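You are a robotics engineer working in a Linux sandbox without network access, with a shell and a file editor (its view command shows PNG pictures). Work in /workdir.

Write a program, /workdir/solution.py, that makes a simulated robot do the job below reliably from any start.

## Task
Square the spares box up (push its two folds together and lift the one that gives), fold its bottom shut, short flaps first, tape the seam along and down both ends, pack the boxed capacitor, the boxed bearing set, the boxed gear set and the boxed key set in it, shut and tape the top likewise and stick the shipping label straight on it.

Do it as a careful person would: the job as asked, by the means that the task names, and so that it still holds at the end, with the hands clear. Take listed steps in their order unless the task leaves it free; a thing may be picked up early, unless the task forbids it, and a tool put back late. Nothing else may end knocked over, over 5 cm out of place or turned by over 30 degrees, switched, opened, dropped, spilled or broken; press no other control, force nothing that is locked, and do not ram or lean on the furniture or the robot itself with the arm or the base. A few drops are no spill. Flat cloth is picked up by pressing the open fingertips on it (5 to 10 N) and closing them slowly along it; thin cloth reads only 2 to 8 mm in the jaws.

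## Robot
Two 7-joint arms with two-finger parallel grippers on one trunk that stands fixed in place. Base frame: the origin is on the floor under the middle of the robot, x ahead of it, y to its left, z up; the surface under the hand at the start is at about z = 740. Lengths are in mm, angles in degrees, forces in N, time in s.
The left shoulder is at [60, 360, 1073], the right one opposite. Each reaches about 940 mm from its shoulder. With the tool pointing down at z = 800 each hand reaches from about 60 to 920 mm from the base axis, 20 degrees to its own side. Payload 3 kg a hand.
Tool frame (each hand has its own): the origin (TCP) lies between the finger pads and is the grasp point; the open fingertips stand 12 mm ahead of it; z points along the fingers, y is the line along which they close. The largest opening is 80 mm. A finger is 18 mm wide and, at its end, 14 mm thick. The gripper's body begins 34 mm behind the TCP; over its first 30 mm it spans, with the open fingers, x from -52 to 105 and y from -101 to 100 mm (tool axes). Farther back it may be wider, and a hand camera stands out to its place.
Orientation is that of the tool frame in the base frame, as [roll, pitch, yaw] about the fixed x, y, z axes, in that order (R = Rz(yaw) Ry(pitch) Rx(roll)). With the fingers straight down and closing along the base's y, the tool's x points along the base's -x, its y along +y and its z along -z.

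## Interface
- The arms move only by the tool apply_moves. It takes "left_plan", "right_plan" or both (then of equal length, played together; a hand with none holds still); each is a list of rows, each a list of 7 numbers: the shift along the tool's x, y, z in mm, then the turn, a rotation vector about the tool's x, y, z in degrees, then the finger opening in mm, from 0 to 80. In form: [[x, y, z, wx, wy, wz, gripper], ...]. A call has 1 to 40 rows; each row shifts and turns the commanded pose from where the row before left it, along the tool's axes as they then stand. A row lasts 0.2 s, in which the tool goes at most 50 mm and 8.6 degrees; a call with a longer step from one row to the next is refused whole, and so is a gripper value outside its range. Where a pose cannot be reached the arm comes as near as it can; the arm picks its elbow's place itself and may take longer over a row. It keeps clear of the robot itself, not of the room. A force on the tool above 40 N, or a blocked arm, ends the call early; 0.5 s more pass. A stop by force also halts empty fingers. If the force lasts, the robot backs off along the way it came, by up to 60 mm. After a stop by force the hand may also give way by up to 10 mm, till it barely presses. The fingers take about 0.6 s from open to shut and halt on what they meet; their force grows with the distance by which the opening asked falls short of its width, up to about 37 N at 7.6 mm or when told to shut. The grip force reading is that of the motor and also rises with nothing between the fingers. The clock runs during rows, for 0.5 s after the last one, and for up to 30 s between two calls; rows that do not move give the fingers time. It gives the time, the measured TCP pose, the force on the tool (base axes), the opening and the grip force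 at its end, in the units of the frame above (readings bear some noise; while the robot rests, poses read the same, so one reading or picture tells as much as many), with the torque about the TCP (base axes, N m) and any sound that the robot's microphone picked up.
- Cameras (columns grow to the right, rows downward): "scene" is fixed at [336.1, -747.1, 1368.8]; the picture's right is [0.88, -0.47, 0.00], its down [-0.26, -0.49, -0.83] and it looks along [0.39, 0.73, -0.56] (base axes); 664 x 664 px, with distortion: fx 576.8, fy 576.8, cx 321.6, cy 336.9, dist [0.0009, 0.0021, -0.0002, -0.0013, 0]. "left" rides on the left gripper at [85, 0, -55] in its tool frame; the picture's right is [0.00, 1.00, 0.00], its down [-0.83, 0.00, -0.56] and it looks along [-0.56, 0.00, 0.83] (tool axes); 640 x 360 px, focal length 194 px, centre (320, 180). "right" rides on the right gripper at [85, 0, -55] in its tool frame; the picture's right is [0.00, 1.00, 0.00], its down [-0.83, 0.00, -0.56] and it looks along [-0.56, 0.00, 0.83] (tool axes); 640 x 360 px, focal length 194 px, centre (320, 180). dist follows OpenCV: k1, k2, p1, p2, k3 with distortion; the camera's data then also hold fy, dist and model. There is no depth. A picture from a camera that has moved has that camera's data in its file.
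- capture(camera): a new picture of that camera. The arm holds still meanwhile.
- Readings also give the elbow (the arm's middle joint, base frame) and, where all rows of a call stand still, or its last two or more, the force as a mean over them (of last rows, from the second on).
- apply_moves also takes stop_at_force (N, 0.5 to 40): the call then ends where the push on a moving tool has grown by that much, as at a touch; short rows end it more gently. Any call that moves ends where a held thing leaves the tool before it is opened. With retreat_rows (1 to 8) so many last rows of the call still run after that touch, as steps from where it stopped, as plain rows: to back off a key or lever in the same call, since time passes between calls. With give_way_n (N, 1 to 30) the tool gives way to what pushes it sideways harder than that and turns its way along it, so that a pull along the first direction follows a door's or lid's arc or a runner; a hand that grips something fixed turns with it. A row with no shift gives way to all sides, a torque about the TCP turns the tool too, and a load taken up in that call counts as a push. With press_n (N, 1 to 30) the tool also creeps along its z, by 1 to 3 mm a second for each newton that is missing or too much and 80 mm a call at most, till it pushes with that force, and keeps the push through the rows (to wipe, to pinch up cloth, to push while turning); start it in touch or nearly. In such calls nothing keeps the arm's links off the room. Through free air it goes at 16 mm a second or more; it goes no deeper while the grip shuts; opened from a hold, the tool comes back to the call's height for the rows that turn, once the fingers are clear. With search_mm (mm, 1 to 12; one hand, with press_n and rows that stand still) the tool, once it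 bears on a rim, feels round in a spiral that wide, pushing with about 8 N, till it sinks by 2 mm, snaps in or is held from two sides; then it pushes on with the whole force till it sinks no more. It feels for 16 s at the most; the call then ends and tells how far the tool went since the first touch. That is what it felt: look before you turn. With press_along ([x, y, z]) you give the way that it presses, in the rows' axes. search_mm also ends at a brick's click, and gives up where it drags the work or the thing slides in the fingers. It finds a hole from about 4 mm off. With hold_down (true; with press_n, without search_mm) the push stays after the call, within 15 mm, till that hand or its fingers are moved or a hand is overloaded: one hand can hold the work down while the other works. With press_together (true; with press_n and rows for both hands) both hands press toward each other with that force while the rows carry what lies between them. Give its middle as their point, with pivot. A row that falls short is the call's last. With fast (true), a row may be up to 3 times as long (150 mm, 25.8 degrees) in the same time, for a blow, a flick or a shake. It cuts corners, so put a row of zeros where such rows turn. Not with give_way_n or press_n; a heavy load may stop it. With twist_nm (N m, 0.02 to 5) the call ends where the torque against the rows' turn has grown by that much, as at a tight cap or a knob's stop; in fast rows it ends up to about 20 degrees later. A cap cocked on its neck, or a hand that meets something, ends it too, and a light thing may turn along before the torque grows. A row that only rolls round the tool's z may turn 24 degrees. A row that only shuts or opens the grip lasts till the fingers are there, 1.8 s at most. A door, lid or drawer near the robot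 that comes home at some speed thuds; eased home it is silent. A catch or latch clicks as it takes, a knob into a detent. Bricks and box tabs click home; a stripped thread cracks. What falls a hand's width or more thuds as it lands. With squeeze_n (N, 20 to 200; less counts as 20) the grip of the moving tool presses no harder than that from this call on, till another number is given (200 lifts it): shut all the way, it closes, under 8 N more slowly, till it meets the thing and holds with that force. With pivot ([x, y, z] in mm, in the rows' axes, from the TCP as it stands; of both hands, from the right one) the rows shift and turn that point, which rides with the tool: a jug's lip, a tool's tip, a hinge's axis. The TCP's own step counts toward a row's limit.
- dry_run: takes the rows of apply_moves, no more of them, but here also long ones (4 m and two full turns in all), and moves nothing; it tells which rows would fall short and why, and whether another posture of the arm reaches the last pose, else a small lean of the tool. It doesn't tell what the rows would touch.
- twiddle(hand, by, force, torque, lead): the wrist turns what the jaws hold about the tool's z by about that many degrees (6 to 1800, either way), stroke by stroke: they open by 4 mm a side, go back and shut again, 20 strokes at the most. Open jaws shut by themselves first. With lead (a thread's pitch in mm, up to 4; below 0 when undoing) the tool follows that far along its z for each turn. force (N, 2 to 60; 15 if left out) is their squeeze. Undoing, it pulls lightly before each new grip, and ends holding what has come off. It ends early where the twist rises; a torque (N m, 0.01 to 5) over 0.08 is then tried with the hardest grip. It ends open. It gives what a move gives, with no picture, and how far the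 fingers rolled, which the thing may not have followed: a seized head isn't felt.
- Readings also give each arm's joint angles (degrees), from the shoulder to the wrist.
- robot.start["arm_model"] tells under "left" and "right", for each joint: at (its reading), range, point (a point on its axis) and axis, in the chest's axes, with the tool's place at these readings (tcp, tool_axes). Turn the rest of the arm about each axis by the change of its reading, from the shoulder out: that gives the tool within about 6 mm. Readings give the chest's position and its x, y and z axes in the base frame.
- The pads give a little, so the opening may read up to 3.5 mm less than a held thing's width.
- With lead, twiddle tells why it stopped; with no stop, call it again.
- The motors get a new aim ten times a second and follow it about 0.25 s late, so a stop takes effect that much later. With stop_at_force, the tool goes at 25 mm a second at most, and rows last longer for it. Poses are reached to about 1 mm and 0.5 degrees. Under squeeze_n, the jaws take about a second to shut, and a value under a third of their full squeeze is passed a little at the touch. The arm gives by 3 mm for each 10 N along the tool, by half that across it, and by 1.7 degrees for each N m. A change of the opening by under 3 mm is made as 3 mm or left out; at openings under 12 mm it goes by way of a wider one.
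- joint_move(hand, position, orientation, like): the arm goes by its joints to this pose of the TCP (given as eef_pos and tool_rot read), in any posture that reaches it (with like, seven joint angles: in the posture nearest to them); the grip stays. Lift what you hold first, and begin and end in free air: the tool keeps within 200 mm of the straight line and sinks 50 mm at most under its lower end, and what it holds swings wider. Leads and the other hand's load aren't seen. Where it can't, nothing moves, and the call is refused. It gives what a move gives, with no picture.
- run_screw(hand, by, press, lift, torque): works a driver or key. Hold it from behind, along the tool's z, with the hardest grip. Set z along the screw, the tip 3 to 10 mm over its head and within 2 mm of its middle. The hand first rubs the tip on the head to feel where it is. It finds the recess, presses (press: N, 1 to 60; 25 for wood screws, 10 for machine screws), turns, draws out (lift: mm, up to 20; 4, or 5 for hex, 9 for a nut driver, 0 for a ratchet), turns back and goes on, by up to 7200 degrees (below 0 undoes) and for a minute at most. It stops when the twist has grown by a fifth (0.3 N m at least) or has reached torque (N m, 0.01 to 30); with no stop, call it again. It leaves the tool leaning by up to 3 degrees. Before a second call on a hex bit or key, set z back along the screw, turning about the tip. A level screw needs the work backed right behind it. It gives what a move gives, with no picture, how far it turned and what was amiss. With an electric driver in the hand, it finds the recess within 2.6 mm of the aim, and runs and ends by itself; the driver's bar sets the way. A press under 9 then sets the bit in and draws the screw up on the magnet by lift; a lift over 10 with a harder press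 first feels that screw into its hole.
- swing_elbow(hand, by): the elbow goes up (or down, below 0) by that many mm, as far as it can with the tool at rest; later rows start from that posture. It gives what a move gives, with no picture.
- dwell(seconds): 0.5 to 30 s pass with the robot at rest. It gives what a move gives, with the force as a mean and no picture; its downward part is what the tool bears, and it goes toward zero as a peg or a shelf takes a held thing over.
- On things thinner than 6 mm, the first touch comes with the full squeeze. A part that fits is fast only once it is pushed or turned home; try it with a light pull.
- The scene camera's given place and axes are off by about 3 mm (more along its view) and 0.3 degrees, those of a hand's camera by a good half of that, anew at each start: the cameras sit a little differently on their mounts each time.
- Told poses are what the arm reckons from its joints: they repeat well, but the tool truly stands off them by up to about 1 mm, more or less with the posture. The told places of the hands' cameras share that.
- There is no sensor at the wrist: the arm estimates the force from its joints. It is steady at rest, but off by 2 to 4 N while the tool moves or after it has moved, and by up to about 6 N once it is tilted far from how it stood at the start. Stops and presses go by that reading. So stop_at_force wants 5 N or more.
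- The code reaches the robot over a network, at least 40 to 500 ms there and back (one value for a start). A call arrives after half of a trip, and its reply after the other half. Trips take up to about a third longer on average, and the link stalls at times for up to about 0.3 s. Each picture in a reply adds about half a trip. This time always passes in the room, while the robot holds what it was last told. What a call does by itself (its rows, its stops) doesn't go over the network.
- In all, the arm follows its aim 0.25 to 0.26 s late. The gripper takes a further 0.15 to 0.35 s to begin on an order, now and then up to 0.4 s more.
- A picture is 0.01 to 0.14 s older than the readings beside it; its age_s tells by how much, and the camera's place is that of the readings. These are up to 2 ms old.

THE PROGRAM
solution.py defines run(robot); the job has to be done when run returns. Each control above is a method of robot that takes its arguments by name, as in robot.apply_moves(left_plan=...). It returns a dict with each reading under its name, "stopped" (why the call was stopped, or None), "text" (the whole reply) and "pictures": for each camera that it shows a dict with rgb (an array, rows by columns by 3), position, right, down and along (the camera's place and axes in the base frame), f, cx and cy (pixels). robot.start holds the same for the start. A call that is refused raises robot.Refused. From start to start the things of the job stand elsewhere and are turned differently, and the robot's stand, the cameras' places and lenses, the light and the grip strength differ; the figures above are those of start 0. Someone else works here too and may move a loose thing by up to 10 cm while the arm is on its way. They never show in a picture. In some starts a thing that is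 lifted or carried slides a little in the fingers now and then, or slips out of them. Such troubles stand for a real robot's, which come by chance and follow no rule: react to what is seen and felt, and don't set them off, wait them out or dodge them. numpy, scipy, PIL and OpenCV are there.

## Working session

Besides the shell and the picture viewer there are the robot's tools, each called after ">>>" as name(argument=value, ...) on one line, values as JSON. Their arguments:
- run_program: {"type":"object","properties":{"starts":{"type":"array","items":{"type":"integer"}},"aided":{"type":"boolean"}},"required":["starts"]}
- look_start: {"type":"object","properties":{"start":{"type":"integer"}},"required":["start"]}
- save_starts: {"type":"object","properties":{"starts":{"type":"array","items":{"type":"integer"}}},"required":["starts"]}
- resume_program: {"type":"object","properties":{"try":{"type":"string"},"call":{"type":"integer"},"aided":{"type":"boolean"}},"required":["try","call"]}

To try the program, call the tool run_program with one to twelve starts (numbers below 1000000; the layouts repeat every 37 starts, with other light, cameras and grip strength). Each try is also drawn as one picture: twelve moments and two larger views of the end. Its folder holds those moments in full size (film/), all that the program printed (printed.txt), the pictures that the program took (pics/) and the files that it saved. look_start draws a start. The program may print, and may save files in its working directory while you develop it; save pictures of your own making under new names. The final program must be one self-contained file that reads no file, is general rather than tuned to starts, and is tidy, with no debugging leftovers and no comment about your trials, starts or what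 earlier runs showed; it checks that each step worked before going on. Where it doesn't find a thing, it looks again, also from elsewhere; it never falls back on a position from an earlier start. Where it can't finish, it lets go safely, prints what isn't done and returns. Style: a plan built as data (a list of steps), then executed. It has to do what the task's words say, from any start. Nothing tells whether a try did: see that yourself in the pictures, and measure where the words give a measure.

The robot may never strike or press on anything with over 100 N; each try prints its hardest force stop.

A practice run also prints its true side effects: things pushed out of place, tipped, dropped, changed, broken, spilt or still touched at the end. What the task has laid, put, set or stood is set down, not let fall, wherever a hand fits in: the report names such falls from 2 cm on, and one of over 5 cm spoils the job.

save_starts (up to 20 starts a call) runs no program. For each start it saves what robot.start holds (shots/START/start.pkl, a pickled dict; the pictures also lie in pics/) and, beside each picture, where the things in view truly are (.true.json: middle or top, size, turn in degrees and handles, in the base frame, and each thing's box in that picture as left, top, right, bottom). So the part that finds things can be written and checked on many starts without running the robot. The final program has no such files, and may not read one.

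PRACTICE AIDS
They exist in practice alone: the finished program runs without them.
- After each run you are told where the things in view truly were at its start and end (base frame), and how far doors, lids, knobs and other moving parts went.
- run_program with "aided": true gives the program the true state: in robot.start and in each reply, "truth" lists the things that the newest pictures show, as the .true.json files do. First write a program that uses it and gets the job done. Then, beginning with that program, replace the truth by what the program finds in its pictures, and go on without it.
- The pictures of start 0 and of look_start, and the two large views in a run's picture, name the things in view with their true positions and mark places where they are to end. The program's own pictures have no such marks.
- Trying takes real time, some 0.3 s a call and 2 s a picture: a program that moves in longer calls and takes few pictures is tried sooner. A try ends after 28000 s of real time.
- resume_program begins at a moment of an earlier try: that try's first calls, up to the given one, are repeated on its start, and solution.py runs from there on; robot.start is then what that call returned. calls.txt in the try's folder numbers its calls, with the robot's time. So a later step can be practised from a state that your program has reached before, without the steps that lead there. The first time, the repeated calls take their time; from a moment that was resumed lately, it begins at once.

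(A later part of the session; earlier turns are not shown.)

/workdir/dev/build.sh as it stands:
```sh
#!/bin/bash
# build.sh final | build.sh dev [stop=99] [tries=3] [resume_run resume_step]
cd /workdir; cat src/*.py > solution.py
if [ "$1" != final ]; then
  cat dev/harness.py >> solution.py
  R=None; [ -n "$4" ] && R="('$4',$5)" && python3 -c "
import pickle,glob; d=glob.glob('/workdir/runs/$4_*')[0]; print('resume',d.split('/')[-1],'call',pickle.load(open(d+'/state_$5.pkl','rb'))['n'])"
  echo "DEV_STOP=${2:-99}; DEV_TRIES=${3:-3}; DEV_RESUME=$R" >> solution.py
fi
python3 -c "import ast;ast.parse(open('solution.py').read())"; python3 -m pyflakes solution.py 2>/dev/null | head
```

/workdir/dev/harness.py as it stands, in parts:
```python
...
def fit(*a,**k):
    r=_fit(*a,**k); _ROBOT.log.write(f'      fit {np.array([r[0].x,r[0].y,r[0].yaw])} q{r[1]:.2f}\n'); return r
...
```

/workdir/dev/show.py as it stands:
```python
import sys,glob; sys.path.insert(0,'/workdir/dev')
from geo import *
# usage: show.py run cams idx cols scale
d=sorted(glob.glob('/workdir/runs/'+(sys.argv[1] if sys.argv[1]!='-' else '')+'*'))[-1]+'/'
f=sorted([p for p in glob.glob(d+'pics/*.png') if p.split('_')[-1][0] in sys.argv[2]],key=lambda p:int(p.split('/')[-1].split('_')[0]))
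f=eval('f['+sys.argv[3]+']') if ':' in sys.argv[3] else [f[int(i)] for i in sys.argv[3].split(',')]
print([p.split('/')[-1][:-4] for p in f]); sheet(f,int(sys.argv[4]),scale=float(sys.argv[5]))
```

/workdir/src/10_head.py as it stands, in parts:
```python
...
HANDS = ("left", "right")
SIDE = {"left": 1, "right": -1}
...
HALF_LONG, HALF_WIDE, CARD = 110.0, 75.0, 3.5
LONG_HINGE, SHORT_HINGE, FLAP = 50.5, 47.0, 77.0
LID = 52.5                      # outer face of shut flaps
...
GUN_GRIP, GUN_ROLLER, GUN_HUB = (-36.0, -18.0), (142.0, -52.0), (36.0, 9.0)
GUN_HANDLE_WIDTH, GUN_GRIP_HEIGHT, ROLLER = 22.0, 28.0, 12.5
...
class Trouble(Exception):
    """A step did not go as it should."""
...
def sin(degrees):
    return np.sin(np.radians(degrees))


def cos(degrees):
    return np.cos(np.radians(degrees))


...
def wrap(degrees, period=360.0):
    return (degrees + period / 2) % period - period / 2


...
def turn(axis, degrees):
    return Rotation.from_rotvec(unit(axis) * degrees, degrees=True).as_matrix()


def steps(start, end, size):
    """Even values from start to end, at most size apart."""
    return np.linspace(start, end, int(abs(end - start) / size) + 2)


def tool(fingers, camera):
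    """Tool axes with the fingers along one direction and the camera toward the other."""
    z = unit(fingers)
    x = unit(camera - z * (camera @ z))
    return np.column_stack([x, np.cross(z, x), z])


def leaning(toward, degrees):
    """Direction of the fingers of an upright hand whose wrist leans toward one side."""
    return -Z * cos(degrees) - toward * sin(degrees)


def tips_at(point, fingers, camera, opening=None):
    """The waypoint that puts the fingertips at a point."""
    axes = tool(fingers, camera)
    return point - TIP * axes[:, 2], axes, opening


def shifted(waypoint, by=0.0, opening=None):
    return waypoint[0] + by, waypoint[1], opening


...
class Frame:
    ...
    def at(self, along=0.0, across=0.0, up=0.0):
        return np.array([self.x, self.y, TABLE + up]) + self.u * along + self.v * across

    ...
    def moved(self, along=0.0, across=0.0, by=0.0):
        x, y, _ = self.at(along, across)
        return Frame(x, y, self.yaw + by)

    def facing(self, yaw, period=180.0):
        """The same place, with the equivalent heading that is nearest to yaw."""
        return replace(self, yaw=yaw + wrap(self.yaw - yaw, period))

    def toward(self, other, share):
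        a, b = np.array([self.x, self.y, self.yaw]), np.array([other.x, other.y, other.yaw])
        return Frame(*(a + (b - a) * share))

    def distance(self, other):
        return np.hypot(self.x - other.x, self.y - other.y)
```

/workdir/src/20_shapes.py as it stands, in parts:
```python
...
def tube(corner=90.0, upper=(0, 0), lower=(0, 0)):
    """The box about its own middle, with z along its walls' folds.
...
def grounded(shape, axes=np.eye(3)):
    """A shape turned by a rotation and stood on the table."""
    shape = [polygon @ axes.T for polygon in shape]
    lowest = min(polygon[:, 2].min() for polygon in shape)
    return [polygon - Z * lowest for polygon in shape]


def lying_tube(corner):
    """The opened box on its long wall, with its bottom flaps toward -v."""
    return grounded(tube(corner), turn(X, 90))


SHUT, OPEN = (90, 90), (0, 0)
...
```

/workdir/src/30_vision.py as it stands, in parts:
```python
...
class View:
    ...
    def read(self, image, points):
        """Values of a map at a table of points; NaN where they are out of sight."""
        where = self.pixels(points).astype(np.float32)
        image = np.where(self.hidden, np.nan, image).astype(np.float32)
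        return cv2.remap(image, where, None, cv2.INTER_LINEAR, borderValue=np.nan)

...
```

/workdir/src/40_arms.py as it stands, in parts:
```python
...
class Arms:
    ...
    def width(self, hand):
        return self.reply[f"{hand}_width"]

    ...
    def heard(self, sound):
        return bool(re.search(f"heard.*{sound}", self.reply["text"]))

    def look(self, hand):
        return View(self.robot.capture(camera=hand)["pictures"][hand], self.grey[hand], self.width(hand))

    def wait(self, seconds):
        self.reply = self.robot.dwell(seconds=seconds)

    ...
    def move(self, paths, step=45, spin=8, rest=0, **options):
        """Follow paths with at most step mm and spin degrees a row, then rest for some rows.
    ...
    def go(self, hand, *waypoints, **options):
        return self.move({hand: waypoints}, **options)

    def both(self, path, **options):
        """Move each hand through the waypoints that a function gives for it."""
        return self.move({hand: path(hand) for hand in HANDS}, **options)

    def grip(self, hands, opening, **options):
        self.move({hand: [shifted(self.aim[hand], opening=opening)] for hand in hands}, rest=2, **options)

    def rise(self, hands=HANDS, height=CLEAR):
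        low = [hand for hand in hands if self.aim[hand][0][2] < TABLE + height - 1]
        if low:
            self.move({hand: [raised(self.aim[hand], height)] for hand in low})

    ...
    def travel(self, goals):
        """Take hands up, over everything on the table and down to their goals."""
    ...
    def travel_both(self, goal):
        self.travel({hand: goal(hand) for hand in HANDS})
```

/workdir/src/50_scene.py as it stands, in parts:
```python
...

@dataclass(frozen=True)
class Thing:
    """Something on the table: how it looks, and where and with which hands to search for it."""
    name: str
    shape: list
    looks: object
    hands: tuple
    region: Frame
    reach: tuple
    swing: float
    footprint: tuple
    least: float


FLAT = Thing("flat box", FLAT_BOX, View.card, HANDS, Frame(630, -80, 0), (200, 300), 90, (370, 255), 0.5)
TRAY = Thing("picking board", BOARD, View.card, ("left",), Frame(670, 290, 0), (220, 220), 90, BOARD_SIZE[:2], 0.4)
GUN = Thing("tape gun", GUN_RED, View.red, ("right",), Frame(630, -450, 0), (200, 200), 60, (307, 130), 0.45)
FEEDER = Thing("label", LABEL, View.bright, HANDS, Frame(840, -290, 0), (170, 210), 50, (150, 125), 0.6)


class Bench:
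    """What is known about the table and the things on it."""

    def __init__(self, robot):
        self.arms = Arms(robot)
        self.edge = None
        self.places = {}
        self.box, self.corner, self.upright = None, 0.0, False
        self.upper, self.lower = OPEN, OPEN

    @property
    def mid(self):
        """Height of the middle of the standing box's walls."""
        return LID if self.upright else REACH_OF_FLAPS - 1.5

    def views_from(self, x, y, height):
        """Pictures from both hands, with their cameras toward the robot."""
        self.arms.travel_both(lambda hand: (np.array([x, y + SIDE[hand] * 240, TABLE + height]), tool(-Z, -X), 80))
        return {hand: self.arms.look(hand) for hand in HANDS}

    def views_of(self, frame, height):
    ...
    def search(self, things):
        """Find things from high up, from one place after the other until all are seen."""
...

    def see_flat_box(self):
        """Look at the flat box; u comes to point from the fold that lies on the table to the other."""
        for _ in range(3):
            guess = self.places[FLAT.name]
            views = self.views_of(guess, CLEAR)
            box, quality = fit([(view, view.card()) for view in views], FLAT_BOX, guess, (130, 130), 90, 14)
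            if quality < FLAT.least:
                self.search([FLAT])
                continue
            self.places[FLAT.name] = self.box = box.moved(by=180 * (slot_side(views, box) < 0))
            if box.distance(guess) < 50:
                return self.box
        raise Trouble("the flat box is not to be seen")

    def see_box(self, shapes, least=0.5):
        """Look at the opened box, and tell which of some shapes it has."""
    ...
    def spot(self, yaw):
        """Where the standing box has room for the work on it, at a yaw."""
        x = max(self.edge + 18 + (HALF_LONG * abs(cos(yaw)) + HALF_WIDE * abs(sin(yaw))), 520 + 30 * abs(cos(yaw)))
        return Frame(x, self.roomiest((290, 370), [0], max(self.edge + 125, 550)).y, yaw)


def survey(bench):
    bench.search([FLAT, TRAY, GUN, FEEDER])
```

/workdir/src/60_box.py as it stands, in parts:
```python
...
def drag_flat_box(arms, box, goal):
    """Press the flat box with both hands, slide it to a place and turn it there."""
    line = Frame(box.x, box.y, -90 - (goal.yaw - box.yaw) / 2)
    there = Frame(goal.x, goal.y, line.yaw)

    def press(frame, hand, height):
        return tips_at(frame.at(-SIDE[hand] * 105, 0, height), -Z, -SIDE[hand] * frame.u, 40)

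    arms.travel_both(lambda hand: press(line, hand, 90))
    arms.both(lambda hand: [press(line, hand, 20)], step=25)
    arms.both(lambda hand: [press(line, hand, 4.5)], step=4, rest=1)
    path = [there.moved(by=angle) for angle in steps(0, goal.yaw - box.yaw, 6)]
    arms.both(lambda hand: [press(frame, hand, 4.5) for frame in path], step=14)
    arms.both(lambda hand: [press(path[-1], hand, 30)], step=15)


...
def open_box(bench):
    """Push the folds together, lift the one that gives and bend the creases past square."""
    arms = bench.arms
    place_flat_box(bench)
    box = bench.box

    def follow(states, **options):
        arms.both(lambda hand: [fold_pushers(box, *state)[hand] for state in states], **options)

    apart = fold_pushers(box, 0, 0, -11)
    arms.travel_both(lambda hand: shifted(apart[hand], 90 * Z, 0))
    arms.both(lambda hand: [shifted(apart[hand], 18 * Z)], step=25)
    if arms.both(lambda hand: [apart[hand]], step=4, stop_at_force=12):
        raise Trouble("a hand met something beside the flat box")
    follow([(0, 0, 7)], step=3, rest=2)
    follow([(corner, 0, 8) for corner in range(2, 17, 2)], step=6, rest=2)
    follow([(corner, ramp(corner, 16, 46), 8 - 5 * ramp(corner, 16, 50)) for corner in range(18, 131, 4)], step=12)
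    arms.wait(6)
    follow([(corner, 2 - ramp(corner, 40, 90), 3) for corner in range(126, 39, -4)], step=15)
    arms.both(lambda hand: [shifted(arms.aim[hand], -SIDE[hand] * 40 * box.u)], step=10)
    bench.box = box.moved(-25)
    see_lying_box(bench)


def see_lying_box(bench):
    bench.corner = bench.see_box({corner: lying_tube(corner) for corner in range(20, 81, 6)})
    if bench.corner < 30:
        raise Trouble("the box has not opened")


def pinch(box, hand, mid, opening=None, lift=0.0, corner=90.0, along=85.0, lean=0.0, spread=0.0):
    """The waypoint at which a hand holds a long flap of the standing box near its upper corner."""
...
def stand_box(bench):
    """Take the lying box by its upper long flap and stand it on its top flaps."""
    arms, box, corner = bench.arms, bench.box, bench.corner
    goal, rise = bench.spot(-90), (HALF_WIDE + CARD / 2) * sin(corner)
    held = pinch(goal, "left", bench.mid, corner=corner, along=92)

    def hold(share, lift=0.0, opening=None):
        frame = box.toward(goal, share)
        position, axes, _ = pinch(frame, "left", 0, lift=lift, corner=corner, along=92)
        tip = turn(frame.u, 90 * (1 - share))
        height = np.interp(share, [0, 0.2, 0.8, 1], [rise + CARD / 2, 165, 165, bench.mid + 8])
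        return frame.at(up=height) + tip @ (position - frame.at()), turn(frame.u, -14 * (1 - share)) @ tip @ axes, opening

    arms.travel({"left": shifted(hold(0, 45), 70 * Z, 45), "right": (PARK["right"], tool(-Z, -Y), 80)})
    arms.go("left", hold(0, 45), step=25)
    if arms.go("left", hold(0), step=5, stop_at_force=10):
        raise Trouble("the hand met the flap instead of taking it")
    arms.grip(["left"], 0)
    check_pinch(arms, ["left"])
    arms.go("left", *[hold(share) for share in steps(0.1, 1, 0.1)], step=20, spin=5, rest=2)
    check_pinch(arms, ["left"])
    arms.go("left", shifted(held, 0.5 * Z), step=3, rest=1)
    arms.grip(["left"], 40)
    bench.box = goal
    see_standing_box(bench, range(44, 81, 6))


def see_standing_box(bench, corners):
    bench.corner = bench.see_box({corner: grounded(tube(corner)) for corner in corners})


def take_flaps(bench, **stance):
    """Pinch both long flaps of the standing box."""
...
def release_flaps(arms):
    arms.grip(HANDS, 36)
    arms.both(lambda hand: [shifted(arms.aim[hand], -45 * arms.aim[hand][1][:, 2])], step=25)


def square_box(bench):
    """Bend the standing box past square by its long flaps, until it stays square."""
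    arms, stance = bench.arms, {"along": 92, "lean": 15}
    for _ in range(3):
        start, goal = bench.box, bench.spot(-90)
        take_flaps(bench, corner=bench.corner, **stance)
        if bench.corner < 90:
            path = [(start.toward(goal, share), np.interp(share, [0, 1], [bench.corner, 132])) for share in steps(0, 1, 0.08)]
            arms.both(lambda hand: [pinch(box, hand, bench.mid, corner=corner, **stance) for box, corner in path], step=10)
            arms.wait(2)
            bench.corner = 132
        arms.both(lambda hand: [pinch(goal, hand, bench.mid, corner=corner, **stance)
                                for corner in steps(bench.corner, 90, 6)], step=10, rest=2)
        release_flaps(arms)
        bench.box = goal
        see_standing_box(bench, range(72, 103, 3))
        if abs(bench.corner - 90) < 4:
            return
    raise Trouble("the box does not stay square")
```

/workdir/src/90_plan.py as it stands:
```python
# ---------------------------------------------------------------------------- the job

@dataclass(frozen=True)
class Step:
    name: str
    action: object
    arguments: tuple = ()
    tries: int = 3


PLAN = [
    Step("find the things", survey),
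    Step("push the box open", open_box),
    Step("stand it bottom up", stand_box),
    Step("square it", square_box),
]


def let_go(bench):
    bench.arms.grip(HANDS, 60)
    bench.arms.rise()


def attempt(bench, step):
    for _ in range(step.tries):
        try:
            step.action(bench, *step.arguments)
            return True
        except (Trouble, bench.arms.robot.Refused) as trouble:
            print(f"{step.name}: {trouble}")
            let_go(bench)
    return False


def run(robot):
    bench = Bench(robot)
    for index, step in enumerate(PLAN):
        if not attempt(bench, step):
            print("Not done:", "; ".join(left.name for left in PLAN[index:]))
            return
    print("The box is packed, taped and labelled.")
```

```bash
cd /workdir; grep -v '^      fit' runs/043_start8/log.txt | cut -c1-190 | head -70; tail -1 runs/043_start8/calls.txt
```

```text
== 0 find the things
1 t1.2 apply_moves rise:515<travel:529<travel_both:541 | l [ 444.7  341.1 1060.4] F[-0.2 -0.7 -0.7] w79.9 | r [ 588.1 -172.9 1059.2] F[ 0.7 -1.  -1.7] w79.9
2 t3.5 apply_moves travel:538<travel_both:541<views_from:583 | l [ 469.7  189.9 1150.2] F[-1.4 -1.7  0.2] w79.9 | r [ 470.7 -290.4 1149.6] F[ 0.3  1.5 -2.4] w79.9
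3 t3.5 capture look:457<views_from:584<search:595 left
4 t3.5 capture look:457<views_from:584<search:595 right
== 1 push the box open
5 t10.7 joint_move swing:519<travel:534<travel_both:541 | l [ 540.7  226.9 1059.9] F[-0.9  0.9 -0.6] w79.9 | r [ 470.3 -290.3 1149.9] F[ 0.9 -0.7 -2. ] w79.9
6 t14.4 apply_moves travel:538<travel_both:541<views_of:588 | l [ 581.1  157.6 1060. ] F[-0.6  1.5 -0.3] w79.9 | r [ 581.5  -93.5 1060. ] F[ 0.7 -0.1 -1.9] w79.9
7 t14.4 capture look:457<views_of:590<see_flat_box:611 left
8 t14.4 capture look:457<views_of:590<see_flat_box:611 right
9 t19.3 apply_moves travel:538<travel_both:541<drag_flat_box:669 | l [537.6 114.3 841.3] F[-1.5 -0.3 -0.3] w40.0 | r [673.2 -47.4 841.8] F[ 1.1 -0.7 -2. ] w40.0
10 t21.0 apply_moves drag_flat_box:670<place_flat_box:685<open_box:714 | l [538.  113.7 771.9] F[-2.6 -1.   0.2] w40.0 | r [672.8 -47.2 771.3] F[ 0.   0.3 -1.9] w40.0
11 t23.0 apply_moves drag_flat_box:671<place_flat_box:685<open_box:714 | l [537.8 114.  764. ] F[-6.7  2.4 17.3] w39.2 | r [673.7 -46.7 764.7] F[-4.1 -3.8 13.2] w39.2
12 t28.1 apply_moves drag_flat_box:673<place_flat_box:685<open_box:714 | l [589.  102.  764.3] F[-4.5  4.8 17.8] w38.9 | r [456.2 -61.1 764.6] F[ 8.4 -3.7 14.1] w39.2
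13 t29.6 apply_moves drag_flat_box:674<place_flat_box:685<open_box:714 | l [587.2 101.6 782.1] F[-0.5  1.3 -0.3] w40.0 | r [451.6 -61.  781.8] F[ 0.3 -0.3 -2.4] w40.0
14 t31.9 apply_moves rise:515<travel:529<travel_both:541 | l [ 587.3  101.8 1059.6] F[-0.5 -0.4 -0.5] w40.0 | r [ 452.3  -61.6 1060.4] F[ 1.1 -0.3 -2.9] w40.0
15 t34.0 apply_moves travel:538<travel_both:541<views_of:588 | l [ 495.   145.9 1059.8] F[-0.1 -1.4 -1.1] w79.9 | r [ 494.4 -105.5 1059.7] F[ 0.2 -0.5 -1.9] w79.9
16 t34.0 capture look:457<views_of:590<see_flat_box:611 left
17 t34.0 capture look:457<views_of:590<see_flat_box:611 right
18 t38.5 apply_moves travel:538<travel_both:541<drag_flat_box:669 | l [500.4 125.6 842.3] F[-0.3 -0.1 -0.4] w40.0 | r [536.8 -81.9 841.8] F[ 0.3  0.5 -2. ] w40.0
19 t40.0 apply_moves drag_flat_box:670<place_flat_box:685<open_box:714 | l [500.8 125.3 772.2] F[-2.3 -0.5 -0.5] w40.0 | r [536.9 -81.9 772.7] F[ 0.8 -1.6 -1.4] w40.0
20 t41.9 apply_moves drag_flat_box:671<place_flat_box:685<open_box:714 | l [500.6 126.3 762.5] F[-6.   3.7 14.1] w39.6 | r [536.5 -81.6 764.9] F[-6.3 -3.4 19.5] w40.3
21 t44.4 apply_moves drag_flat_box:673<place_flat_box:685<open_box:714 | l [540.   73.7 762.8] F[-1.9  0.2 12.9] w40.0 | r [ 505.2 -135.1  764.9] F[ 9.2 -3.8 18.5] w38.9
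22 t45.9 apply_moves drag_flat_box:674<place_flat_box:685<open_box:714 | l [538.4  74.6 781.4] F[-1.6 -0.9 -1.9] w40.0 | r [ 500.7 -133.8  781.5] F[ 0.8  0.  -2.9] w40.0
23 t48.2 apply_moves rise:515<travel:529<travel_both:541 | l [ 538.1   74.6 1060.2] F[-4.1  0.9 -2.7] w40.0 | r [ 500.9 -134.3 1060. ] F[ 0.9  0.4 -1.8] w40.0
24 t50.3 apply_moves travel:538<travel_both:541<views_of:588 | l [ 495.4   96.2 1060. ] F[ 0.2 -0.7  0.4] w79.9 | r [ 494.3 -155.6 1059.9] F[ 0.5 -0.4 -2.8] w79.9
25 t50.3 capture look:457<views_of:590<see_flat_box:611 left
26 t50.3 capture look:457<views_of:590<see_flat_box:611 right
27 t54.5 apply_moves travel:538<travel_both:541<open_box:721 | l [518.8 174.  844.2] F[1.2 0.5 0.8] w0.0 | r [ 521.7 -237.1  844.3] F[ 0.6  0.9 -0.9] w0.0
28 t56.0 apply_moves open_box:722<attempt:849<run:923 | l [518.3 174.5 771.2] F[-0.3 -0.2 -1.1] w0.0 | r [ 521.6 -237.5  771.5] F[ 0.6 -0.4 -1.7] w0.0
29 t57.9 apply_moves open_box:723<attempt:849<run:923 | l [519.  174.2 753. ] F[-0.7  0.2  1.1] w0.0 | r [ 522.1 -236.4  753.7] F[ 1.2 -0.3 -1.4] w0.0
30 t60.5 apply_moves follow:718<open_box:725<attempt:849 | l [519.4 161.6 753. ] F[ 0.2 10.2  3.1] w0.0 | r [ 522.  -224.1  753.3] F[  0.4 -13.5  -1.1] w0.0
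31 t65.1 apply_moves follow:718<open_box:726<attempt:849 | l [520.3 155.3 812.6] F[-1.9 18.5  0.5] w0.0 | r [ 521.8 -227.2  752.6] F[  0.5 -20.2  -4.5] w0.0
32 t72.3 apply_moves follow:718<open_box:727<attempt:849 | l [519.2 110.9 899.2] F[-1.3  0.4 -1.4] w0.0 | r [520.  -89.  903.7] F[ 1.4 -1.9 -2.6] w0.0
33 t79.2 dwell wait:460<open_box:728<attempt:849 | l [519.4 111.2 899. ] F[-0.9 -0.3 -1.3] w0.0 | r [520.2 -89.  903.7] F[ 1.1 -1.2 -2.6] w0.0
34 t84.5 apply_moves follow:718<open_box:729<attempt:849 | l [519.1 162.4 761.1] F[-2.9  2.5 12.7] w0.0 | r [ 521.1 -187.4  852.9] F[ 1.4  0.1 -0.4] w0.0
35 t86.2 apply_moves open_box:730<attempt:849<run:923 | l [518.  202.6 756.3] F[-1.4 -1.2  0.6] w0.0 | r [ 522.  -227.8  853.3] F[ 0.7  1.4 -1. ] w0.0
36 t88.5 apply_moves rise:515<travel:529<travel_both:541 | l [ 518.4  202.5 1060. ] F[-1.   0.  -1.7] w0.0 | r [ 522.1 -227.5 1060.9] F[ 0.  -0.7 -2.5] w0.0
37 t90.3 apply_moves travel:538<travel_both:541<views_of:588 | l [ 495.2  119.7 1110.4] F[ 0.3 -0.1  0.2] w79.9 | r [ 494.8 -132.2 1111.4] F[ 2.  -1.  -1.1] w79.2
38 t90.3 capture look:457<views_of:590<see_box:625 left
39 t90.3 capture look:457<views_of:590<see_box:625 right
== 2 stand it bottom up
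40 t96.0 joint_move swing:519<travel:534<stand_box:769 | l [ 311.2  110.9 1059.7] F[-1.5  0.  -0.2] w79.9 | r [ 494.9 -132.3 1111.2] F[ 0.5 -1.  -1.2] w79.2
41 t98.5 apply_moves travel:538<stand_box:769<attempt:849 | l [351.3  41.  928.9] F[-3.6 -2.4 -1.3] w44.8 | r [ 439.6 -330.4 1101. ] F[ 0.2 -0.7 -1.8] w79.2
42 t100.0 apply_moves stand_box:770<attempt:849<run:923 | l [351.   41.1 859.4] F[-1.  -0.9  0. ] w44.8 | r [ 439.6 -330.5 1101. ] F[ 0.3 -0.3 -1. ] w79.2
43 t102.8 apply_moves stand_box:771<attempt:849<run:923 | l [396.9  42.1 859.3] F[-4.4 -1.3 -2.1] w44.8 | r [ 439.7 -330.6 1100.9] F[ 0.8 -0.4 -0.9] w79.2
44 t105.1 apply_moves grip:510<stand_box:773<attempt:849 | l [397.   42.2 859.5] F[-3.  -2.6 -2. ] w4.1 | r [ 439.7 -330.6 1100.9] F[ 0.9 -0.4 -1. ] w79.2
45 t111.7 apply_moves stand_box:775<attempt:849<run:923 | l [579.3  13.2 995.4] F[-2.1 -0.6 -0.9] w3.0 | r [ 439.5 -330.5 1101. ] F[ 0.5  0.  -2.7] w79.2
46 t113.4 apply_moves stand_box:777<attempt:849<run:923 | l [579.3  13.3 989.9] F[-1.1 -0.2  3.7] w3.0 | r [ 439.4 -330.5 1101. ] F[ 0.5  0.  -2.7] w79.2
47 t115.4 apply_moves grip:510<stand_box:778<attempt:849 | l [579.5  12.7 987.9] F[-2.3 -0.9 -0.2] w40.0 | r [ 439.5 -330.5 1101. ] F[ 1.  -0.6 -2. ] w79.2
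48 t116.8 apply_moves rise:515<travel:529<travel_both:541 | l [ 579.3   12.8 1059.9] F[-0.6 -1.5 -1.8] w40.0 | r [ 439.7 -330.5 1100.9] F[ 0.7  0.4 -2.1] w79.2
49 t119.1 apply_moves travel:538<travel_both:541<views_of:588 | l [ 495.1   95.2 1109.7] F[-2.3  0.4  0.8] w79.9 | r [ 494.2 -156.  1110.9] F[ 0.9 -0.5 -1.4] w79.2
50 t119.1 capture look:457<views_of:590<see_box:625 left
51 t119.1 capture look:457<views_of:590<see_box:625 right
== 3 square it
52 t123.0 apply_moves travel:538<travel_both:541<take_flaps:790 | l [ 579.3   13.9 1032.4] F[-1.6 -0.8 -2. ] w50.0 | r [ 432.8 -130.6 1033.8] F[ 1.7 -1.6 -1.3] w50.3
53 t125.7 apply_moves take_flaps:791<square_box:807<attempt:849 | l [579.   13.9 987.4] F[-2.5  0.5 -1.7] w50.0 | r [ 432.2 -130.8  989.1] F[ 0.4  0.3 -1.9] w50.3
54 t128.0 apply_moves grip:510<take_flaps:793<square_box:807 | l [579.   14.  987.3] F[-2.6  0.8 -1.8] w3.3 | r [ 432.3 -131.   988.9] F[ 1.1 -0.2 -1.9] w3.0
55 t131.7 apply_moves square_box:810<attempt:849<run:923 | l [577.2 113.3 987.2] F[-1.  -4.3  1.5] w3.3 | r [ 462.6 -173.2  988.9] F[ 2.4  2.2 -2. ] w3.0
56 t134.7 dwell wait:460<square_box:811<attempt:849 | l [577.3 113.5 987.1] F[-1.  -3.6  1.3] w3.3 | r [ 462.5 -173.6  988.9] F[ 2.5  2.  -1.9] w3.0
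57 t137.9 apply_moves square_box:813<attempt:849<run:923 | l [596.6  62.7 987.6] F[-0.1  0.7 -2.5] w3.3 | r [ 442.6 -123.2  989.2] F[ 1.8 -1.1 -2.7] w3.0
58 t139.8 apply_moves grip:510<release_flaps:798<square_box:815 | l [596.6  62.7 987.6] F[ 0.3  1.  -2.5] w36.3 | r [ 442.7 -123.2  989.2] F[ 1.5 -1.5 -2.8] w36.3
59 t141.1 apply_moves release_flaps:799<square_box:815<attempt:849 | l [ 597.4   74.9 1030. ] F[-2.4  0.4 -0.1] w36.3 | r [ 443.2 -134.8 1032.7] F[ 1.2 -1.2 -2.9] w36.3
60 t142.3 apply_moves rise:515<travel:529<travel_both:541 | l [ 597.4   74.8 1059.5] F[0.1 0.  0.9] w36.3 | r [ 442.8 -134.5 1061.4] F[ 1.3 -0.9 -2.2] w36.3
61 t144.5 apply_moves travel:538<travel_both:541<views_of:588 | l [ 495.3   96.1 1109.8] F[ 0.1 -1.   0.5] w79.9 | r [ 494.1 -155.8 1111.3] F[-0.1  0.4 -2.8] w79.9
62 t144.5 capture look:457<views_of:590<see_box:625 left
63 t144.5 capture look:457<views_of:590<see_box:625 right
63 145.6 s capture
```

```bash
cd /workdir && python3 - <<'EOF'
p='/workdir/src/60_box.py'; s=open(p).read()
s=s.replace("press(line, hand, 4.5)","press(line, hand, 6)").replace("press(frame, hand, 4.5)","press(frame, hand, 6)")
s=s.replace('''    bench.box = box.moved(-25)
    see_lying_box(bench)


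def see_lying_box(bench):
    bench.corner = bench.see_box({corner: lying_tube(corner) for corner in range(20, 81, 6)})
    if bench.corner < 30:
        raise Trouble("the box has not opened")
''','''    bench.box = box.moved(-25)


def is_open(bench):
    bench.corner = bench.see_box({corner: lying_tube(corner) for corner in range(20, 81, 6)})
    return bench.corner > 30
''')
s=s.replace('''    bench.box = goal
    see_standing_box(bench, range(44, 81, 6))


def see_standing_box(bench, corners):
    bench.corner = bench.see_box({corner: grounded(tube(corner)) for corner in corners})
''','''    bench.box = goal


def is_standing(bench):
    bench.corner = bench.see_box({corner: bench.shape(corner) for corner in range(45, 100, 5)})
    return True
''')
i=s.index('def square_box')
s=s[:i]+'''def square_box(bench):
    """Bend the standing box past square by its long flaps, so that it stays square."""
    arms, stance = bench.arms, {"along": 92, "lean": 15}
    start, goal, farthest = bench.box, bench.spot(-90), 132 if bench.corner < 90 else 80
    take_flaps(bench, corner=bench.corner, **stance)
    arms.both(lambda hand: [
        pinch(start.toward(goal, share), hand, bench.mid, corner=bench.corner + (farthest - bench.corner) * share, **stance)
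        for share in steps(0, 1, 0.08)], step=10, rest=10)
    arms.both(lambda hand: [pinch(goal, hand, bench.mid, corner=corner, **stance) for corner in steps(farthest, 90, 6)],
              step=10, rest=2)
    release_flaps(arms)
    bench.box = goal


def is_square(bench):
    bench.corner = bench.see_box({corner: bench.shape(corner) for corner in (60, 70, 78, 84, 90, 96, 102)})
    return bench.corner == 90


def turn_box(bench, yaw):
    """Slide the standing box, held by its long flaps, to its working place at a yaw."""
    start, goal = bench.box.facing(-45), bench.spot(yaw)
    bench.box = start
    take_flaps(bench)
    bench.arms.both(lambda hand: [pinch(start.toward(goal, share), hand, bench.mid) for share in steps(0, 1, 0.06)],
                    step=15, rest=1)
    release_flaps(bench.arms)
    bench.box = goal


def is_turned(bench, yaw):
    bench.see_box({"as it was": bench.shape()})
    return abs(wrap(bench.box.yaw - yaw, 180)) < 8 and bench.box.distance(bench.spot(yaw)) < 25


def turn_over(bench):
    """Clamp the box between both hands, by its long walls, and roll it end over end."""
    arms, box = bench.arms, bench.box.facing(0)
    grip_height, height = 97.0, bench.mid + LID + 1

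    def clamp(hand, angle, gap, lift):
        inward, camera, lean = -SIDE[hand] * box.v, turn(box.v, angle) @ -Z, 11 * cos(angle)
        up = (HALF_LONG + CARD) * sin(angle) + max(grip_height * cos(angle), (grip_height - height) * cos(angle))
        tips = box.at(up=up + lift) - inward * (HALF_WIDE + CARD + 7 * abs(sin(lean)) + gap)
        return tips_at(tips, inward * cos(lean) + camera * sin(lean), camera, 80)

    arms.travel_both(lambda hand: clamp(hand, 0, 45, 120))
    if arms.both(lambda hand: [clamp(hand, 0, 20, 30), clamp(hand, 0, 10, 0)], step=25):
        raise Trouble("a hand met something beside the box")
    arms.both(lambda hand: [clamp(hand, 0, -4, 0)], step=4, rest=2)
    arms.both(lambda hand: [clamp(hand, angle, -4, 12) for angle in range(0, 181, 6)], step=15)
    arms.both(lambda hand: [clamp(hand, 180, -4, -2)], step=3, rest=2)
    arms.both(lambda hand: [clamp(hand, 180, 20, 0), clamp(hand, 180, 60, 200)], step=25)
    bench.upright, bench.upper, bench.lower = True, OPEN, SHUT


def is_upright(bench):
    bench.see_box({"upright": bench.shape()})
    return True


'''
open(p,'w').write(s)
p='/workdir/src/50_scene.py'; s=open(p).read()
s=s.replace('''    def views_from(''','''    def shape(self, corner=90, upper=None):
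        return [polygon + self.mid * Z for polygon in tube(corner, upper or self.upper, self.lower)]

    def views_from(''')
s=s.replace('''    def see_flat_box(self):''','''    def see(self, thing, hand, stance):
        """Look closely at a thing; stance gives the waypoint to look from for a place of the thing."""
        for _ in range(4):
            guess = self.places[thing.name]
            self.arms.travel({hand: stance(guess)})
            view = self.arms.look(hand)
            frame, quality = fit([(view, thing.looks(view))], thing.shape, guess, (120, 120), 45, 8)
            if quality < thing.least:
                self.search([thing])
                continue
            self.places[thing.name] = frame
            if frame.distance(guess) < 20 and abs(frame.yaw - guess.yaw) < 12:
                return frame
        raise Trouble(f"the {thing.name} is not to be seen")

    def see_flat_box(self):''')
s=s.replace('''    bench.search([FLAT, TRAY, GUN, FEEDER])
''','''    bench.search([FLAT, TRAY, GUN, FEEDER])


def is_surveyed(bench):
    return all(thing.name in bench.places for thing in (FLAT, TRAY, GUN, FEEDER))
''')
open(p,'w').write(s)
p='/workdir/src/90_plan.py'; s=open(p).read()
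s=s[:s.index('@dataclass')]+'''@dataclass(frozen=True)
class Step:
    """Something to do, and the look that tells whether it has been done."""
    name: str
    action: object
    check: object
    arguments: tuple = ()
    tries: int = 3


def shutting(end):
    return [
        Step(f"fold the short {end} flaps", fold_short_flaps, are_short_flaps_in),
        Step("turn the box lengthwise", turn_box, is_turned, (0,)),
        Step(f"fold the long {end} flaps", fold_long_flaps, are_long_flaps_in),
        Step(f"tape the {end}", tape_seam, is_taped),
    ]


PLAN = [
    Step("find the things", survey, is_surveyed),
    Step("push the box open", open_box, is_open),
    Step("stand it bottom up", stand_box, is_standing),
    Step("square it", square_box, is_square),
    *shutting("bottom"),
    Step("turn it over", turn_over, is_upright),
]


def let_go(bench):
    bench.arms.grip(HANDS, 60)
    bench.arms.rise()


def attempt(bench, step):
    troubles = (Trouble, bench.arms.robot.Refused)
    for _ in range(step.tries):
        try:
            step.action(bench, *step.arguments)
        except troubles as trouble:
            print(f"{step.name}: {trouble}")
            let_go(bench)
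        try:
            if step.check(bench, *step.arguments):
                return True
        except troubles as trouble:
            print(f"{step.name}: {trouble}")
    return False


'''+s[s.index('def run('):]
open(p,'w').write(s)
EOF
cat > src/70_flaps.py <<'EOF'
# ---------------------------------------------------------------------------- folding and taping

def arc(start, end, radius, clearance):
    """Places (inward, up) from a hinge for a fingertip that folds its flap through some angles."""
    return [(radius * sin(angle) - clearance * cos(angle), radius * cos(angle) + clearance * sin(angle))
            for angle in steps(start, end, 10)]


def fold_short_flaps(bench):
    """Fold both short flaps at once, well past level, so that they spring back less."""
    arms, box = bench.arms, bench.box.facing(-90)

    def tip(hand, inward, up):
        outward = -SIDE[hand] * box.u
        point = box.at(up=bench.mid + SHORT_HINGE + up) + outward * (HALF_LONG - inward)
        return tips_at(point, leaning(outward, 48), -box.v, 0)

    arms.travel_both(lambda hand: tip(hand, -60, 110))
    arms.both(lambda hand: [tip(hand, -36, 45)], step=25)
    arms.both(lambda hand: [tip(hand, *place) for place in arc(-15, 116, 42, 10)], step=10, rest=2)
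    arms.wait(15)
    arms.both(lambda hand: [tip(hand, 20, 40), tip(hand, -10, 110)], step=25)


def are_short_flaps_in(bench):
    angle = bench.see_box({angle: bench.shape(upper=(angle, 0)) for angle in (0, 20, 65)})
    bench.upper = (angle, 0)
    return angle > 45


def fold_long_flaps(bench):
    """Hold the short flaps down with one hand and fold the long ones over them, one after the other."""
    arms, box = bench.arms, bench.box.facing(0)

    def tip(hand, inward, up, lean=55, opening=50):
        outward = SIDE[hand] * box.v
        point = box.at(up=bench.mid + LONG_HINGE + up) + outward * (HALF_WIDE - inward)
        return tips_at(point, leaning(outward, lean), outward, opening)

    arms.travel({"left": tip("left", 27, 110, 0, 80), "right": tip("right", -70, 130)})
    arms.move({"left": [tip("left", 27, 40, 0, 80)], "right": [tip("right", -30, 60)]}, step=25)
    arms.go("left", tip("left", 27, -10, 0, 80), step=8)
    arms.go("left", tip("left", 27, -27, 0, 80), step=4)
    arms.go("right", *[tip("right", *place) for place in arc(-12, 85, 58, 9)], step=6, rest=2)
    arms.go("left", tip("left", 27, 110, 0, 80), tip("left", -60, 130), tip("left", -30, 60), step=25)
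    arms.go("right", tip("right", 44, 25), tip("right", 38, 18, 0), tip("right", 35, 0, 0), step=5, rest=2)
    arms.go("left", *[tip("left", *place) for place in arc(-12, 85, 58, 9)], tip("left", 50, 8), step=7, rest=10)
    arms.move({"left": [tip("left", 10, 50), tip("left", -30, 130)],
               "right": [tip("right", 20, 60, 0), tip("right", -30, 130, 0)]}, step=25)


def are_long_flaps_in(bench):
    angle = bench.see_box({angle: bench.shape(upper=(87, angle)) for angle in (0, 20, 40, 55, 70)})
    bench.upper = (87, angle)
    return angle > 30


def gun_grip(gun, lift=0.0, opening=None):
    return gun.at(*GUN_GRIP, GUN_GRIP_HEIGHT + lift), tool(-Z, -gun.u), opening


def holds_gun(arms):
    return abs(arms.width("right") - GUN_HANDLE_WIDTH) < 5


def take_gun(bench):
    arms = bench.arms
    gun = bench.see(GUN, "right", lambda gun: shifted(gun_grip(gun, 130), 25 * gun.u, 80))
    arms.go("right", gun_grip(gun, 55, 56), step=25)
    if arms.go("right", gun_grip(gun), step=5, stop_at_force=10):
        raise Trouble("the hand met the tape gun instead of taking it")
    arms.grip(["right"], 0, squeeze_n=200)
    if not holds_gun(arms):
        raise Trouble("the hand missed the tape gun")
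    arms.go("right", gun_grip(gun, 150), step=15)


def put_gun_back(bench):
    arms, gun = bench.arms, bench.places[GUN.name]
    arms.go("right", gun_grip(gun, 150), spin=6, step=35)
    arms.go("right", gun_grip(gun, 22), step=20)
    arms.go("right", gun_grip(gun, -3), step=3, stop_at_force=8)
    arms.grip(["right"], 56)
    arms.go("right", gun_grip(gun, 70), step=25)


def tape_seam(bench):
    """Roll tape up the far end, along the seam and down the near end, while the left hand holds the flaps."""
    arms, box, mid = bench.arms, bench.box.facing(0), bench.mid

    def roller(along, up, pitch):
        nose = box.u * cos(pitch) - Z * sin(pitch)
        offset = np.subtract(GUN_GRIP, GUN_ROLLER) @ [nose, np.cross(nose, box.v)]
        return box.at(along, 0, mid + up) + offset, tool(box.v, -nose), None

    def astride(up, across=0.0):
        return tips_at(box.at(-60, across, mid + LID + up), leaning(-box.u, 10), -box.u, 60)

    def beside(up, along=20.0, across=57.0):
        return tips_at(box.at(along, across, mid + LID + up), leaning(box.v, 33), box.v, 70)

    arms.travel({"left": astride(130)})
    take_gun(bench)
    arms.go("left", astride(12), step=15)
    arms.go("left", astride(-0.5), step=3)
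    aside = box.at(60, -300, 320), tool(box.v, -box.u), None
    arms.go("right", aside, roller(165, 130, 95), roller(145, 20, 95), spin=6, step=30)
    arms.go("right", roller(135, 0, 95), roller(119, 0, 95), step=3, rest=2)
    arms.go("right", roller(119, 50, 95), *[roller(113 + 7 * cos(a), 54 + 9 * sin(a), 95) for a in steps(0, 90, 18)],
            roller(60, 63, 95), step=4)
    arms.go("left", astride(30), astride(40, 120), beside(40, 0, 100), beside(15), step=25)
    arms.go("left", beside(1.5), step=4, rest=2)
    arms.go("right", *[roller(along, 65, np.interp(along, [-95, 60], [40, 95])) for along in steps(50, -100, 10)], step=10)
    arms.go("right", *[roller(-113 - 16 * sin(a), 52 + 15 * cos(a), 40) for a in steps(0, 90, 18)],
            roller(-128, 42, 40), roller(-121, 40, 40), roller(-121, 0, 40), step=4, rest=2)
    for pitch in (46, 50, 54, 58):
        arms.go("right", roller(-121, 0, pitch), spin=2, rest=2)
        if arms.heard("snap"):
            break
    else:
        raise Trouble("the tape was not cut")
    arms.go("right", roller(-150, 5, pitch), step=5)
    arms.move({"left": [beside(40), beside(120, 0, 200)], "right": [roller(-155, 70, pitch), roller(-140, 150, 40)]}, step=30)
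    arms.go("right", aside, spin=6, step=35)
    put_gun_back(bench)


def is_taped(bench):
    angle = bench.see_box({angle: bench.shape(upper=(90, angle)) for angle in (50, 70, 90)})
    bench.upper = (90, angle)
    return angle == 90


EOF
dev/build.sh dev 99 1 043 4
```

```text
resume 043_start8 call 63
```

>>> resume_program(try="043_start8", call=63, aided=true)

```text
start 8: the program ran to its end; ended at 244 s after 34 calls; force stops 1, the hardest at 48 N; side effects: none; picture: runs/044_start8/film.png
truly, at the start (base frame, mm): spares box middle [531.0, 21.0, 742.0], turned 9.0 degrees; boxed capacitor middle [698.0, 417.0, 767.0], turned -157.0 degrees; spares box inside top [538.0, -24.0, 818.0], turned 9.0 degrees; boxed bearing set middle [604.0, 377.0, 766.0], turned -152.0 degrees; boxed gear set middle [742.0, 321.0, 769.0], turned -162.0 degrees; boxed key set middle [652.0, 273.0, 765.0], turned -145.0 degrees; shipping label middle [790.0, -232.0, 815.0], turned -105.0 degrees; spares box front bottom flap middle [545.0, -67.0, 742.0], turned to 0.0 degrees (shut 90.0, open 0.0); spares box left bottom flap middle [509.0, -69.0, 748.0], turned to 0.0 degrees (shut 90.0, open 0.0); spares box back bottom flap middle [693.0, -45.0, 751.0], turned to 0.0 degrees (shut 90.0, open 0.0); spares box right bottom flap middle [727.0, -36.0, 744.0], turned to -0.0 degrees (shut 90.0, open 0.0); spares box left wall middle [497.0, 15.0, 748.0], turned to 2.0 degrees (shut 90.0, open 0.0); label feeder middle [815.0, -239.0, 777.0], turned -105.0 degrees; spares box back wall middle [680.0, 43.0, 751.0], turned to 178.0 degrees (shut 90.0, open 0.0); picking board middle [677.0, 346.0, 746.0], turned -154.0 degrees; spares box left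 top flap middle [484.0, 99.0, 748.0], turned to 0.0 degrees (shut 90.0, open 0.0)
truly, at the end (base frame, mm): spares box middle [549.0, -139.0, 866.0], turned -2.0 degrees; boxed capacitor middle [698.0, 417.0, 767.0], turned -157.0 degrees; boxed bearing set middle [604.0, 377.0, 766.0], turned -152.0 degrees; boxed gear set middle [742.0, 321.0, 769.0], turned -162.0 degrees; shipping label middle [790.0, -232.0, 815.0], turned -105.0 degrees; spares box front bottom flap middle [550.0, -110.0, 941.0], turned to 50.9 degrees (shut 90.0, open 0.0); spares box back bottom flap middle [554.0, 5.0, 954.0], turned to 14.7 degrees (shut 90.0, open 0.0); spares box left bottom flap middle [478.0, -59.0, 915.0], turned to 86.7 degrees (shut 90.0, open 0.0); spares box right bottom flap middle [625.0, -66.0, 915.0], turned to 87.3 degrees (shut 90.0, open 0.0); spares box back wall middle [555.0, 14.0, 866.0], turned to 89.7 degrees (shut 90.0, open 0.0); spares box left wall middle [440.0, -57.0, 866.0], turned to 90.3 degrees (shut 90.0, open 0.0); spares box front top flap middle [549.0, -138.0, 778.0], turned to 2.0 degrees (shut 90.0, open 0.0); spares box back top flap middle [555.0, 14.0, 778.0], turned to -0.0 degrees (shut 90.0, open 0.0); spares box left top flap middle [440.0, -57.0, 782.0], turned to 0.3 degrees (shut 90.0, open 0.0); spares box right top flap middle [664.0, -67.0, 782.0], turned to -0.0 degrees (shut 90.0, open 0.0)
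truly, parts that move: spares box front bottom flap turns from 90 (shut) to 0 (open) degrees: 0 at the start, -1 to 90 on the way, 50.9 at the end; spares box left bottom flap turns from 90 (shut) to 0 (open) degrees: 0 at the start, -3.7 to 114.7 on the way, 86.7 at the end; spares box back bottom flap turns from 90 (shut) to 0 (open) degrees: 0 at the start, -6.8 to 33.2 on the way, 14.7 at the end; spares box right bottom flap turns from 90 (shut) to 0 (open) degrees: -0 at the start, -1.3 to 115 on the way, 87.3 at the end; spares box left wall turns from 90 (shut) to 0 (open) degrees: 2 at the start, 2 to 133.1 on the way, 90.3 at the end; spares box back wall turns from 90 (shut) to 0 (open) degrees: 178 at the start, 46.9 to 178 on the way, 89.7 at the end; spares box left top flap turns from 90 (shut) to 0 (open) degrees: 0 at the start, 0 to 0.4 on the way, 0.3 at the end; spares box front top flap turns from 90 (shut) to 0 (open) degrees: 0 at the start, 0 to 6.9 on the way, 2 at the end
4@63 fold the short t179 err [0.  3.4 0.3] z126 tilt90 cor 90/90.5 B[68.6, 68.7, -0.9, -0.3] T[0.3, -0.0, None, None]
5@72 turn the box l t206 err [-1.5  1.8 -1.4] z126 tilt90 cor 90/88.2 B[68.5, 68.6, -0.5, -0.4] T[0.3, -0.0, 0.0, 0.3]
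fold the long bottom flaps: the left hand stopped (stopped in row 22 (left hand): the force on the tool passed its limit at 48 N (the readings are from after the stop); the commanded pose is now the measured one)
6@84 fold the long  t242 err [ -1.  -14.6  -1.6] z126 tilt90 cor 90/90.3 B[86.7, 87.3, 50.9, 14.7] T[0.3, -0.0, 2.0, -0.0]
FAILED
```

```bash
cd /workdir && cat > dev/log.sh <<'EOF'
#!/bin/bash
# log.sh run [from] [to] [f]: calls from..to of a run's log
d=$(ls -d /workdir/runs/$1* | tail -1)
awk -v a=${2:-0} -v b=${3:-9999} -v f=${4:-0} '/^[0-9]+ t/{n=$1} (n>=a&&n<=b){ if($1=="fit"&&f==0) next; print}' $d/log.txt | sed -E 's/apply_moves //; s/<attempt:[0-9]+//; s/<run:[0-9]+//; s/ +/ /g; s/\[ /[/g; s/\. / /g' | cut -c1-200
EOF
chmod +x dev/log.sh; dev/log.sh 044 72 97 1; python3 dev/show.py 044 lr -6: 2 1
```

```text
72 t179.2 capture look:457<views_of:593<see_box:643 right
 fit [518.9 -28.5 -88.8] q0.56
 fit [519.6 -27.4 -89.2] q0.58
 fit [520 -26.6 -89.7] q0.75
== 5 turn the box lengthwise
73 t182.5 travel:538<travel_both:541<take_flaps:810 | l [596.5 59.2 1033.6] F[-2.1 -0.4 -1 ] w50.0 | r [442.5 -112.7 1034 ] F[0.6 0.6 -0.9] w50.0
74 t185.3 take_flaps:811<turn_box:845 | l [596.7 59.2 987.5] F[-2.8 1.9 -1.2] w50.0 | r [443.1 -113.1 989.2] F[1.6 -0.6 -1.4] w50.0
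75 t187.6 grip:510<take_flaps:813<turn_box:845 | l [596.6 59.2 987.6] F[-3.1 1.8 -1.2] w3.0 | r [443.2 -113.1 989.3] F[2.3 -0.5 -1.4] w3.0
76 t192.4 turn_box:846 | l [465.3 47.4 987.5] F[-1.9 -0.6 2.3] w3.0 | r [634.1 -107.2 989.1] F[0.3 0.8 0 ] w3.0
77 t194.4 grip:510<release_flaps:818<turn_box:848 | l [465.3 47.5 987.4] F[-1.7 -0.1 1.9] w35.9 | r [634 -107.2 988.8] F[-0.2 -0.7 -1.9] w35.9
78 t195.8 release_flaps:819<turn_box:848 | l [465.1 47.1 1031.8] F[-1.4 0 1.3] w35.9 | r [634.2 -107.3 1033.5] F[1 0.3 -3.2] w35.9
79 t197.0 rise:515<travel:529<travel_both:541 | l [465.8 47.3 1059.4] F[-0.4 -1 -1.2] w35.9 | r [634 -108.1 1061.6] F[0.8 -0.9 -2 ] w35.9
80 t200.6 joint_move swing:519<travel:534<travel_both:541 | l [484.9 165.2 1110 ] F[-0.9 -0.5 -0.9] w35.9 | r [633.7 -107.8 1061.5] F[0.5 0.3 -1.9] w35.9
81 t203.9 joint_move swing:519<travel:534<travel_both:541 | l [484.9 164.8 1110 ] F[-0.4 -2.3 0 ] w35.9 | r [484.9 -225.5 1110.1] F[-0.1 -0.8 -2.1] w35.9
82 t206.1 travel:538<travel_both:541<views_of:591 | l [524.9 94.5 1109.7] F[-2.2 0.3 -1.2] w79.9 | r [524.8 -154.7 1110.3] F[0.4 -0.1 -1.4] w79.9
83 t206.1 capture look:457<views_of:593<see_box:643 left
84 t206.1 capture look:457<views_of:593<see_box:643 right
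 fit [551.5 -27.8 -1.4] q0.72
== 6 fold the long bottom flaps
85 t210.0 travel:538<fold_long_flaps:922 | l [552.5 20.1 1038.7] F[-0.6 0.3 0 ] w79.9 | r [547.6 -182.7 1053.8] F[3.1 -3 -1.4] w50.0
86 t211.9 fold_long_flaps:923 | l [552.5 20.1 968.9] F[-1.4 0.8 1.5] w79.9 | r [548.9 -142.4 983.9] F[3.3 -2.9 -1.3] w50.0
87 t214.3 fold_long_flaps:924 | l [552.9 20.2 919.5] F[-0.1 1.5 3 ] w79.9 | r [548.7 -142.8 983.9] F[3.2 -1.9 -1.4] w50.0
88 t216.2 fold_long_flaps:925 | l [553.4 20 904.4] F[-0.3 2.7 7 ] w79.9 | r [548.7 -142.8 983.9] F[3.4 -1.9 -1.4] w50.0
89 t222.0 fold_long_flaps:926 | l [553.3 20.1 903.8] F[-1.4 1 4.6] w79.5 | r [551.1 -55.2 940.9] F[1.6 -4.2 4.3] w50.0
90 t226.3 fold_long_flaps:927 | l [554.1 87.2 983.9] F[-1.2 0.8 1.2] w50.0 | r [551 -55.1 940.4] F[3.4 -4 2.8] w50.0
91 t230.7 fold_long_flaps:928 | l [554 87.4 984 ] F[-0.5 0.7 0.8] w50.0 | r [550.9 -66.6 931.6] F[0.6 1.3 4.1] w50.0
92 t235.8 fold_long_flaps:929 | l [555.2 8.4 964.1] F[-0.6 2.4 4 ] w50.0 | r [552.3 -72.3 932.1] F[1.4 -3.6 1.7] w50.0 STOP stopped in row 22 (left hand): the force on the tool passed its limit at 48 
 >> stopped in row 22 (left hand): the force on the tool passed its limit at 48 N (the readings are from after the stop); the commanded pose is now the measured one
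93 t238.1 grip:510<let_go:1048 | l [556.2 10 965.3] F[0.5 2 3 ] w59.9 | r [552.4 -72.1 932.8] F[-0.3 -2 0.5] w59.9
94 t239.6 rise:515<let_go:1049 | l [554.2 7.8 1058.1] F[-0.9 -0.9 0.2] w59.9 | r [552.2 -71.3 1061.7] F[0.7 0.1 -1.6] w59.9
95 t242.3 travel:538<travel_both:541<views_of:591 | l [524.2 96.7 1107.9] F[-1.7 1 -1.4] w79.9 | r [527.7 -156.8 1111.4] F[0.6 0.5 -2.1] w79.9
96 t242.3 capture look:457<views_of:593<see_box:643 left
97 t242.3 capture look:457<views_of:593<see_box:643 right
 fit [552.6 -59.2 -2.7] q0.50
 fit [551.5 -58.1 -3.6] q0.57
 fit [552.6 -58.5 -1.6] q0.54
 fit [548.9 -63.8 -1.6] q0.57
 fit [552.6 -60 -2.5] q0.53
['094_left', '095_right', '109_left', '110_right', '124_left', '126_right']
```

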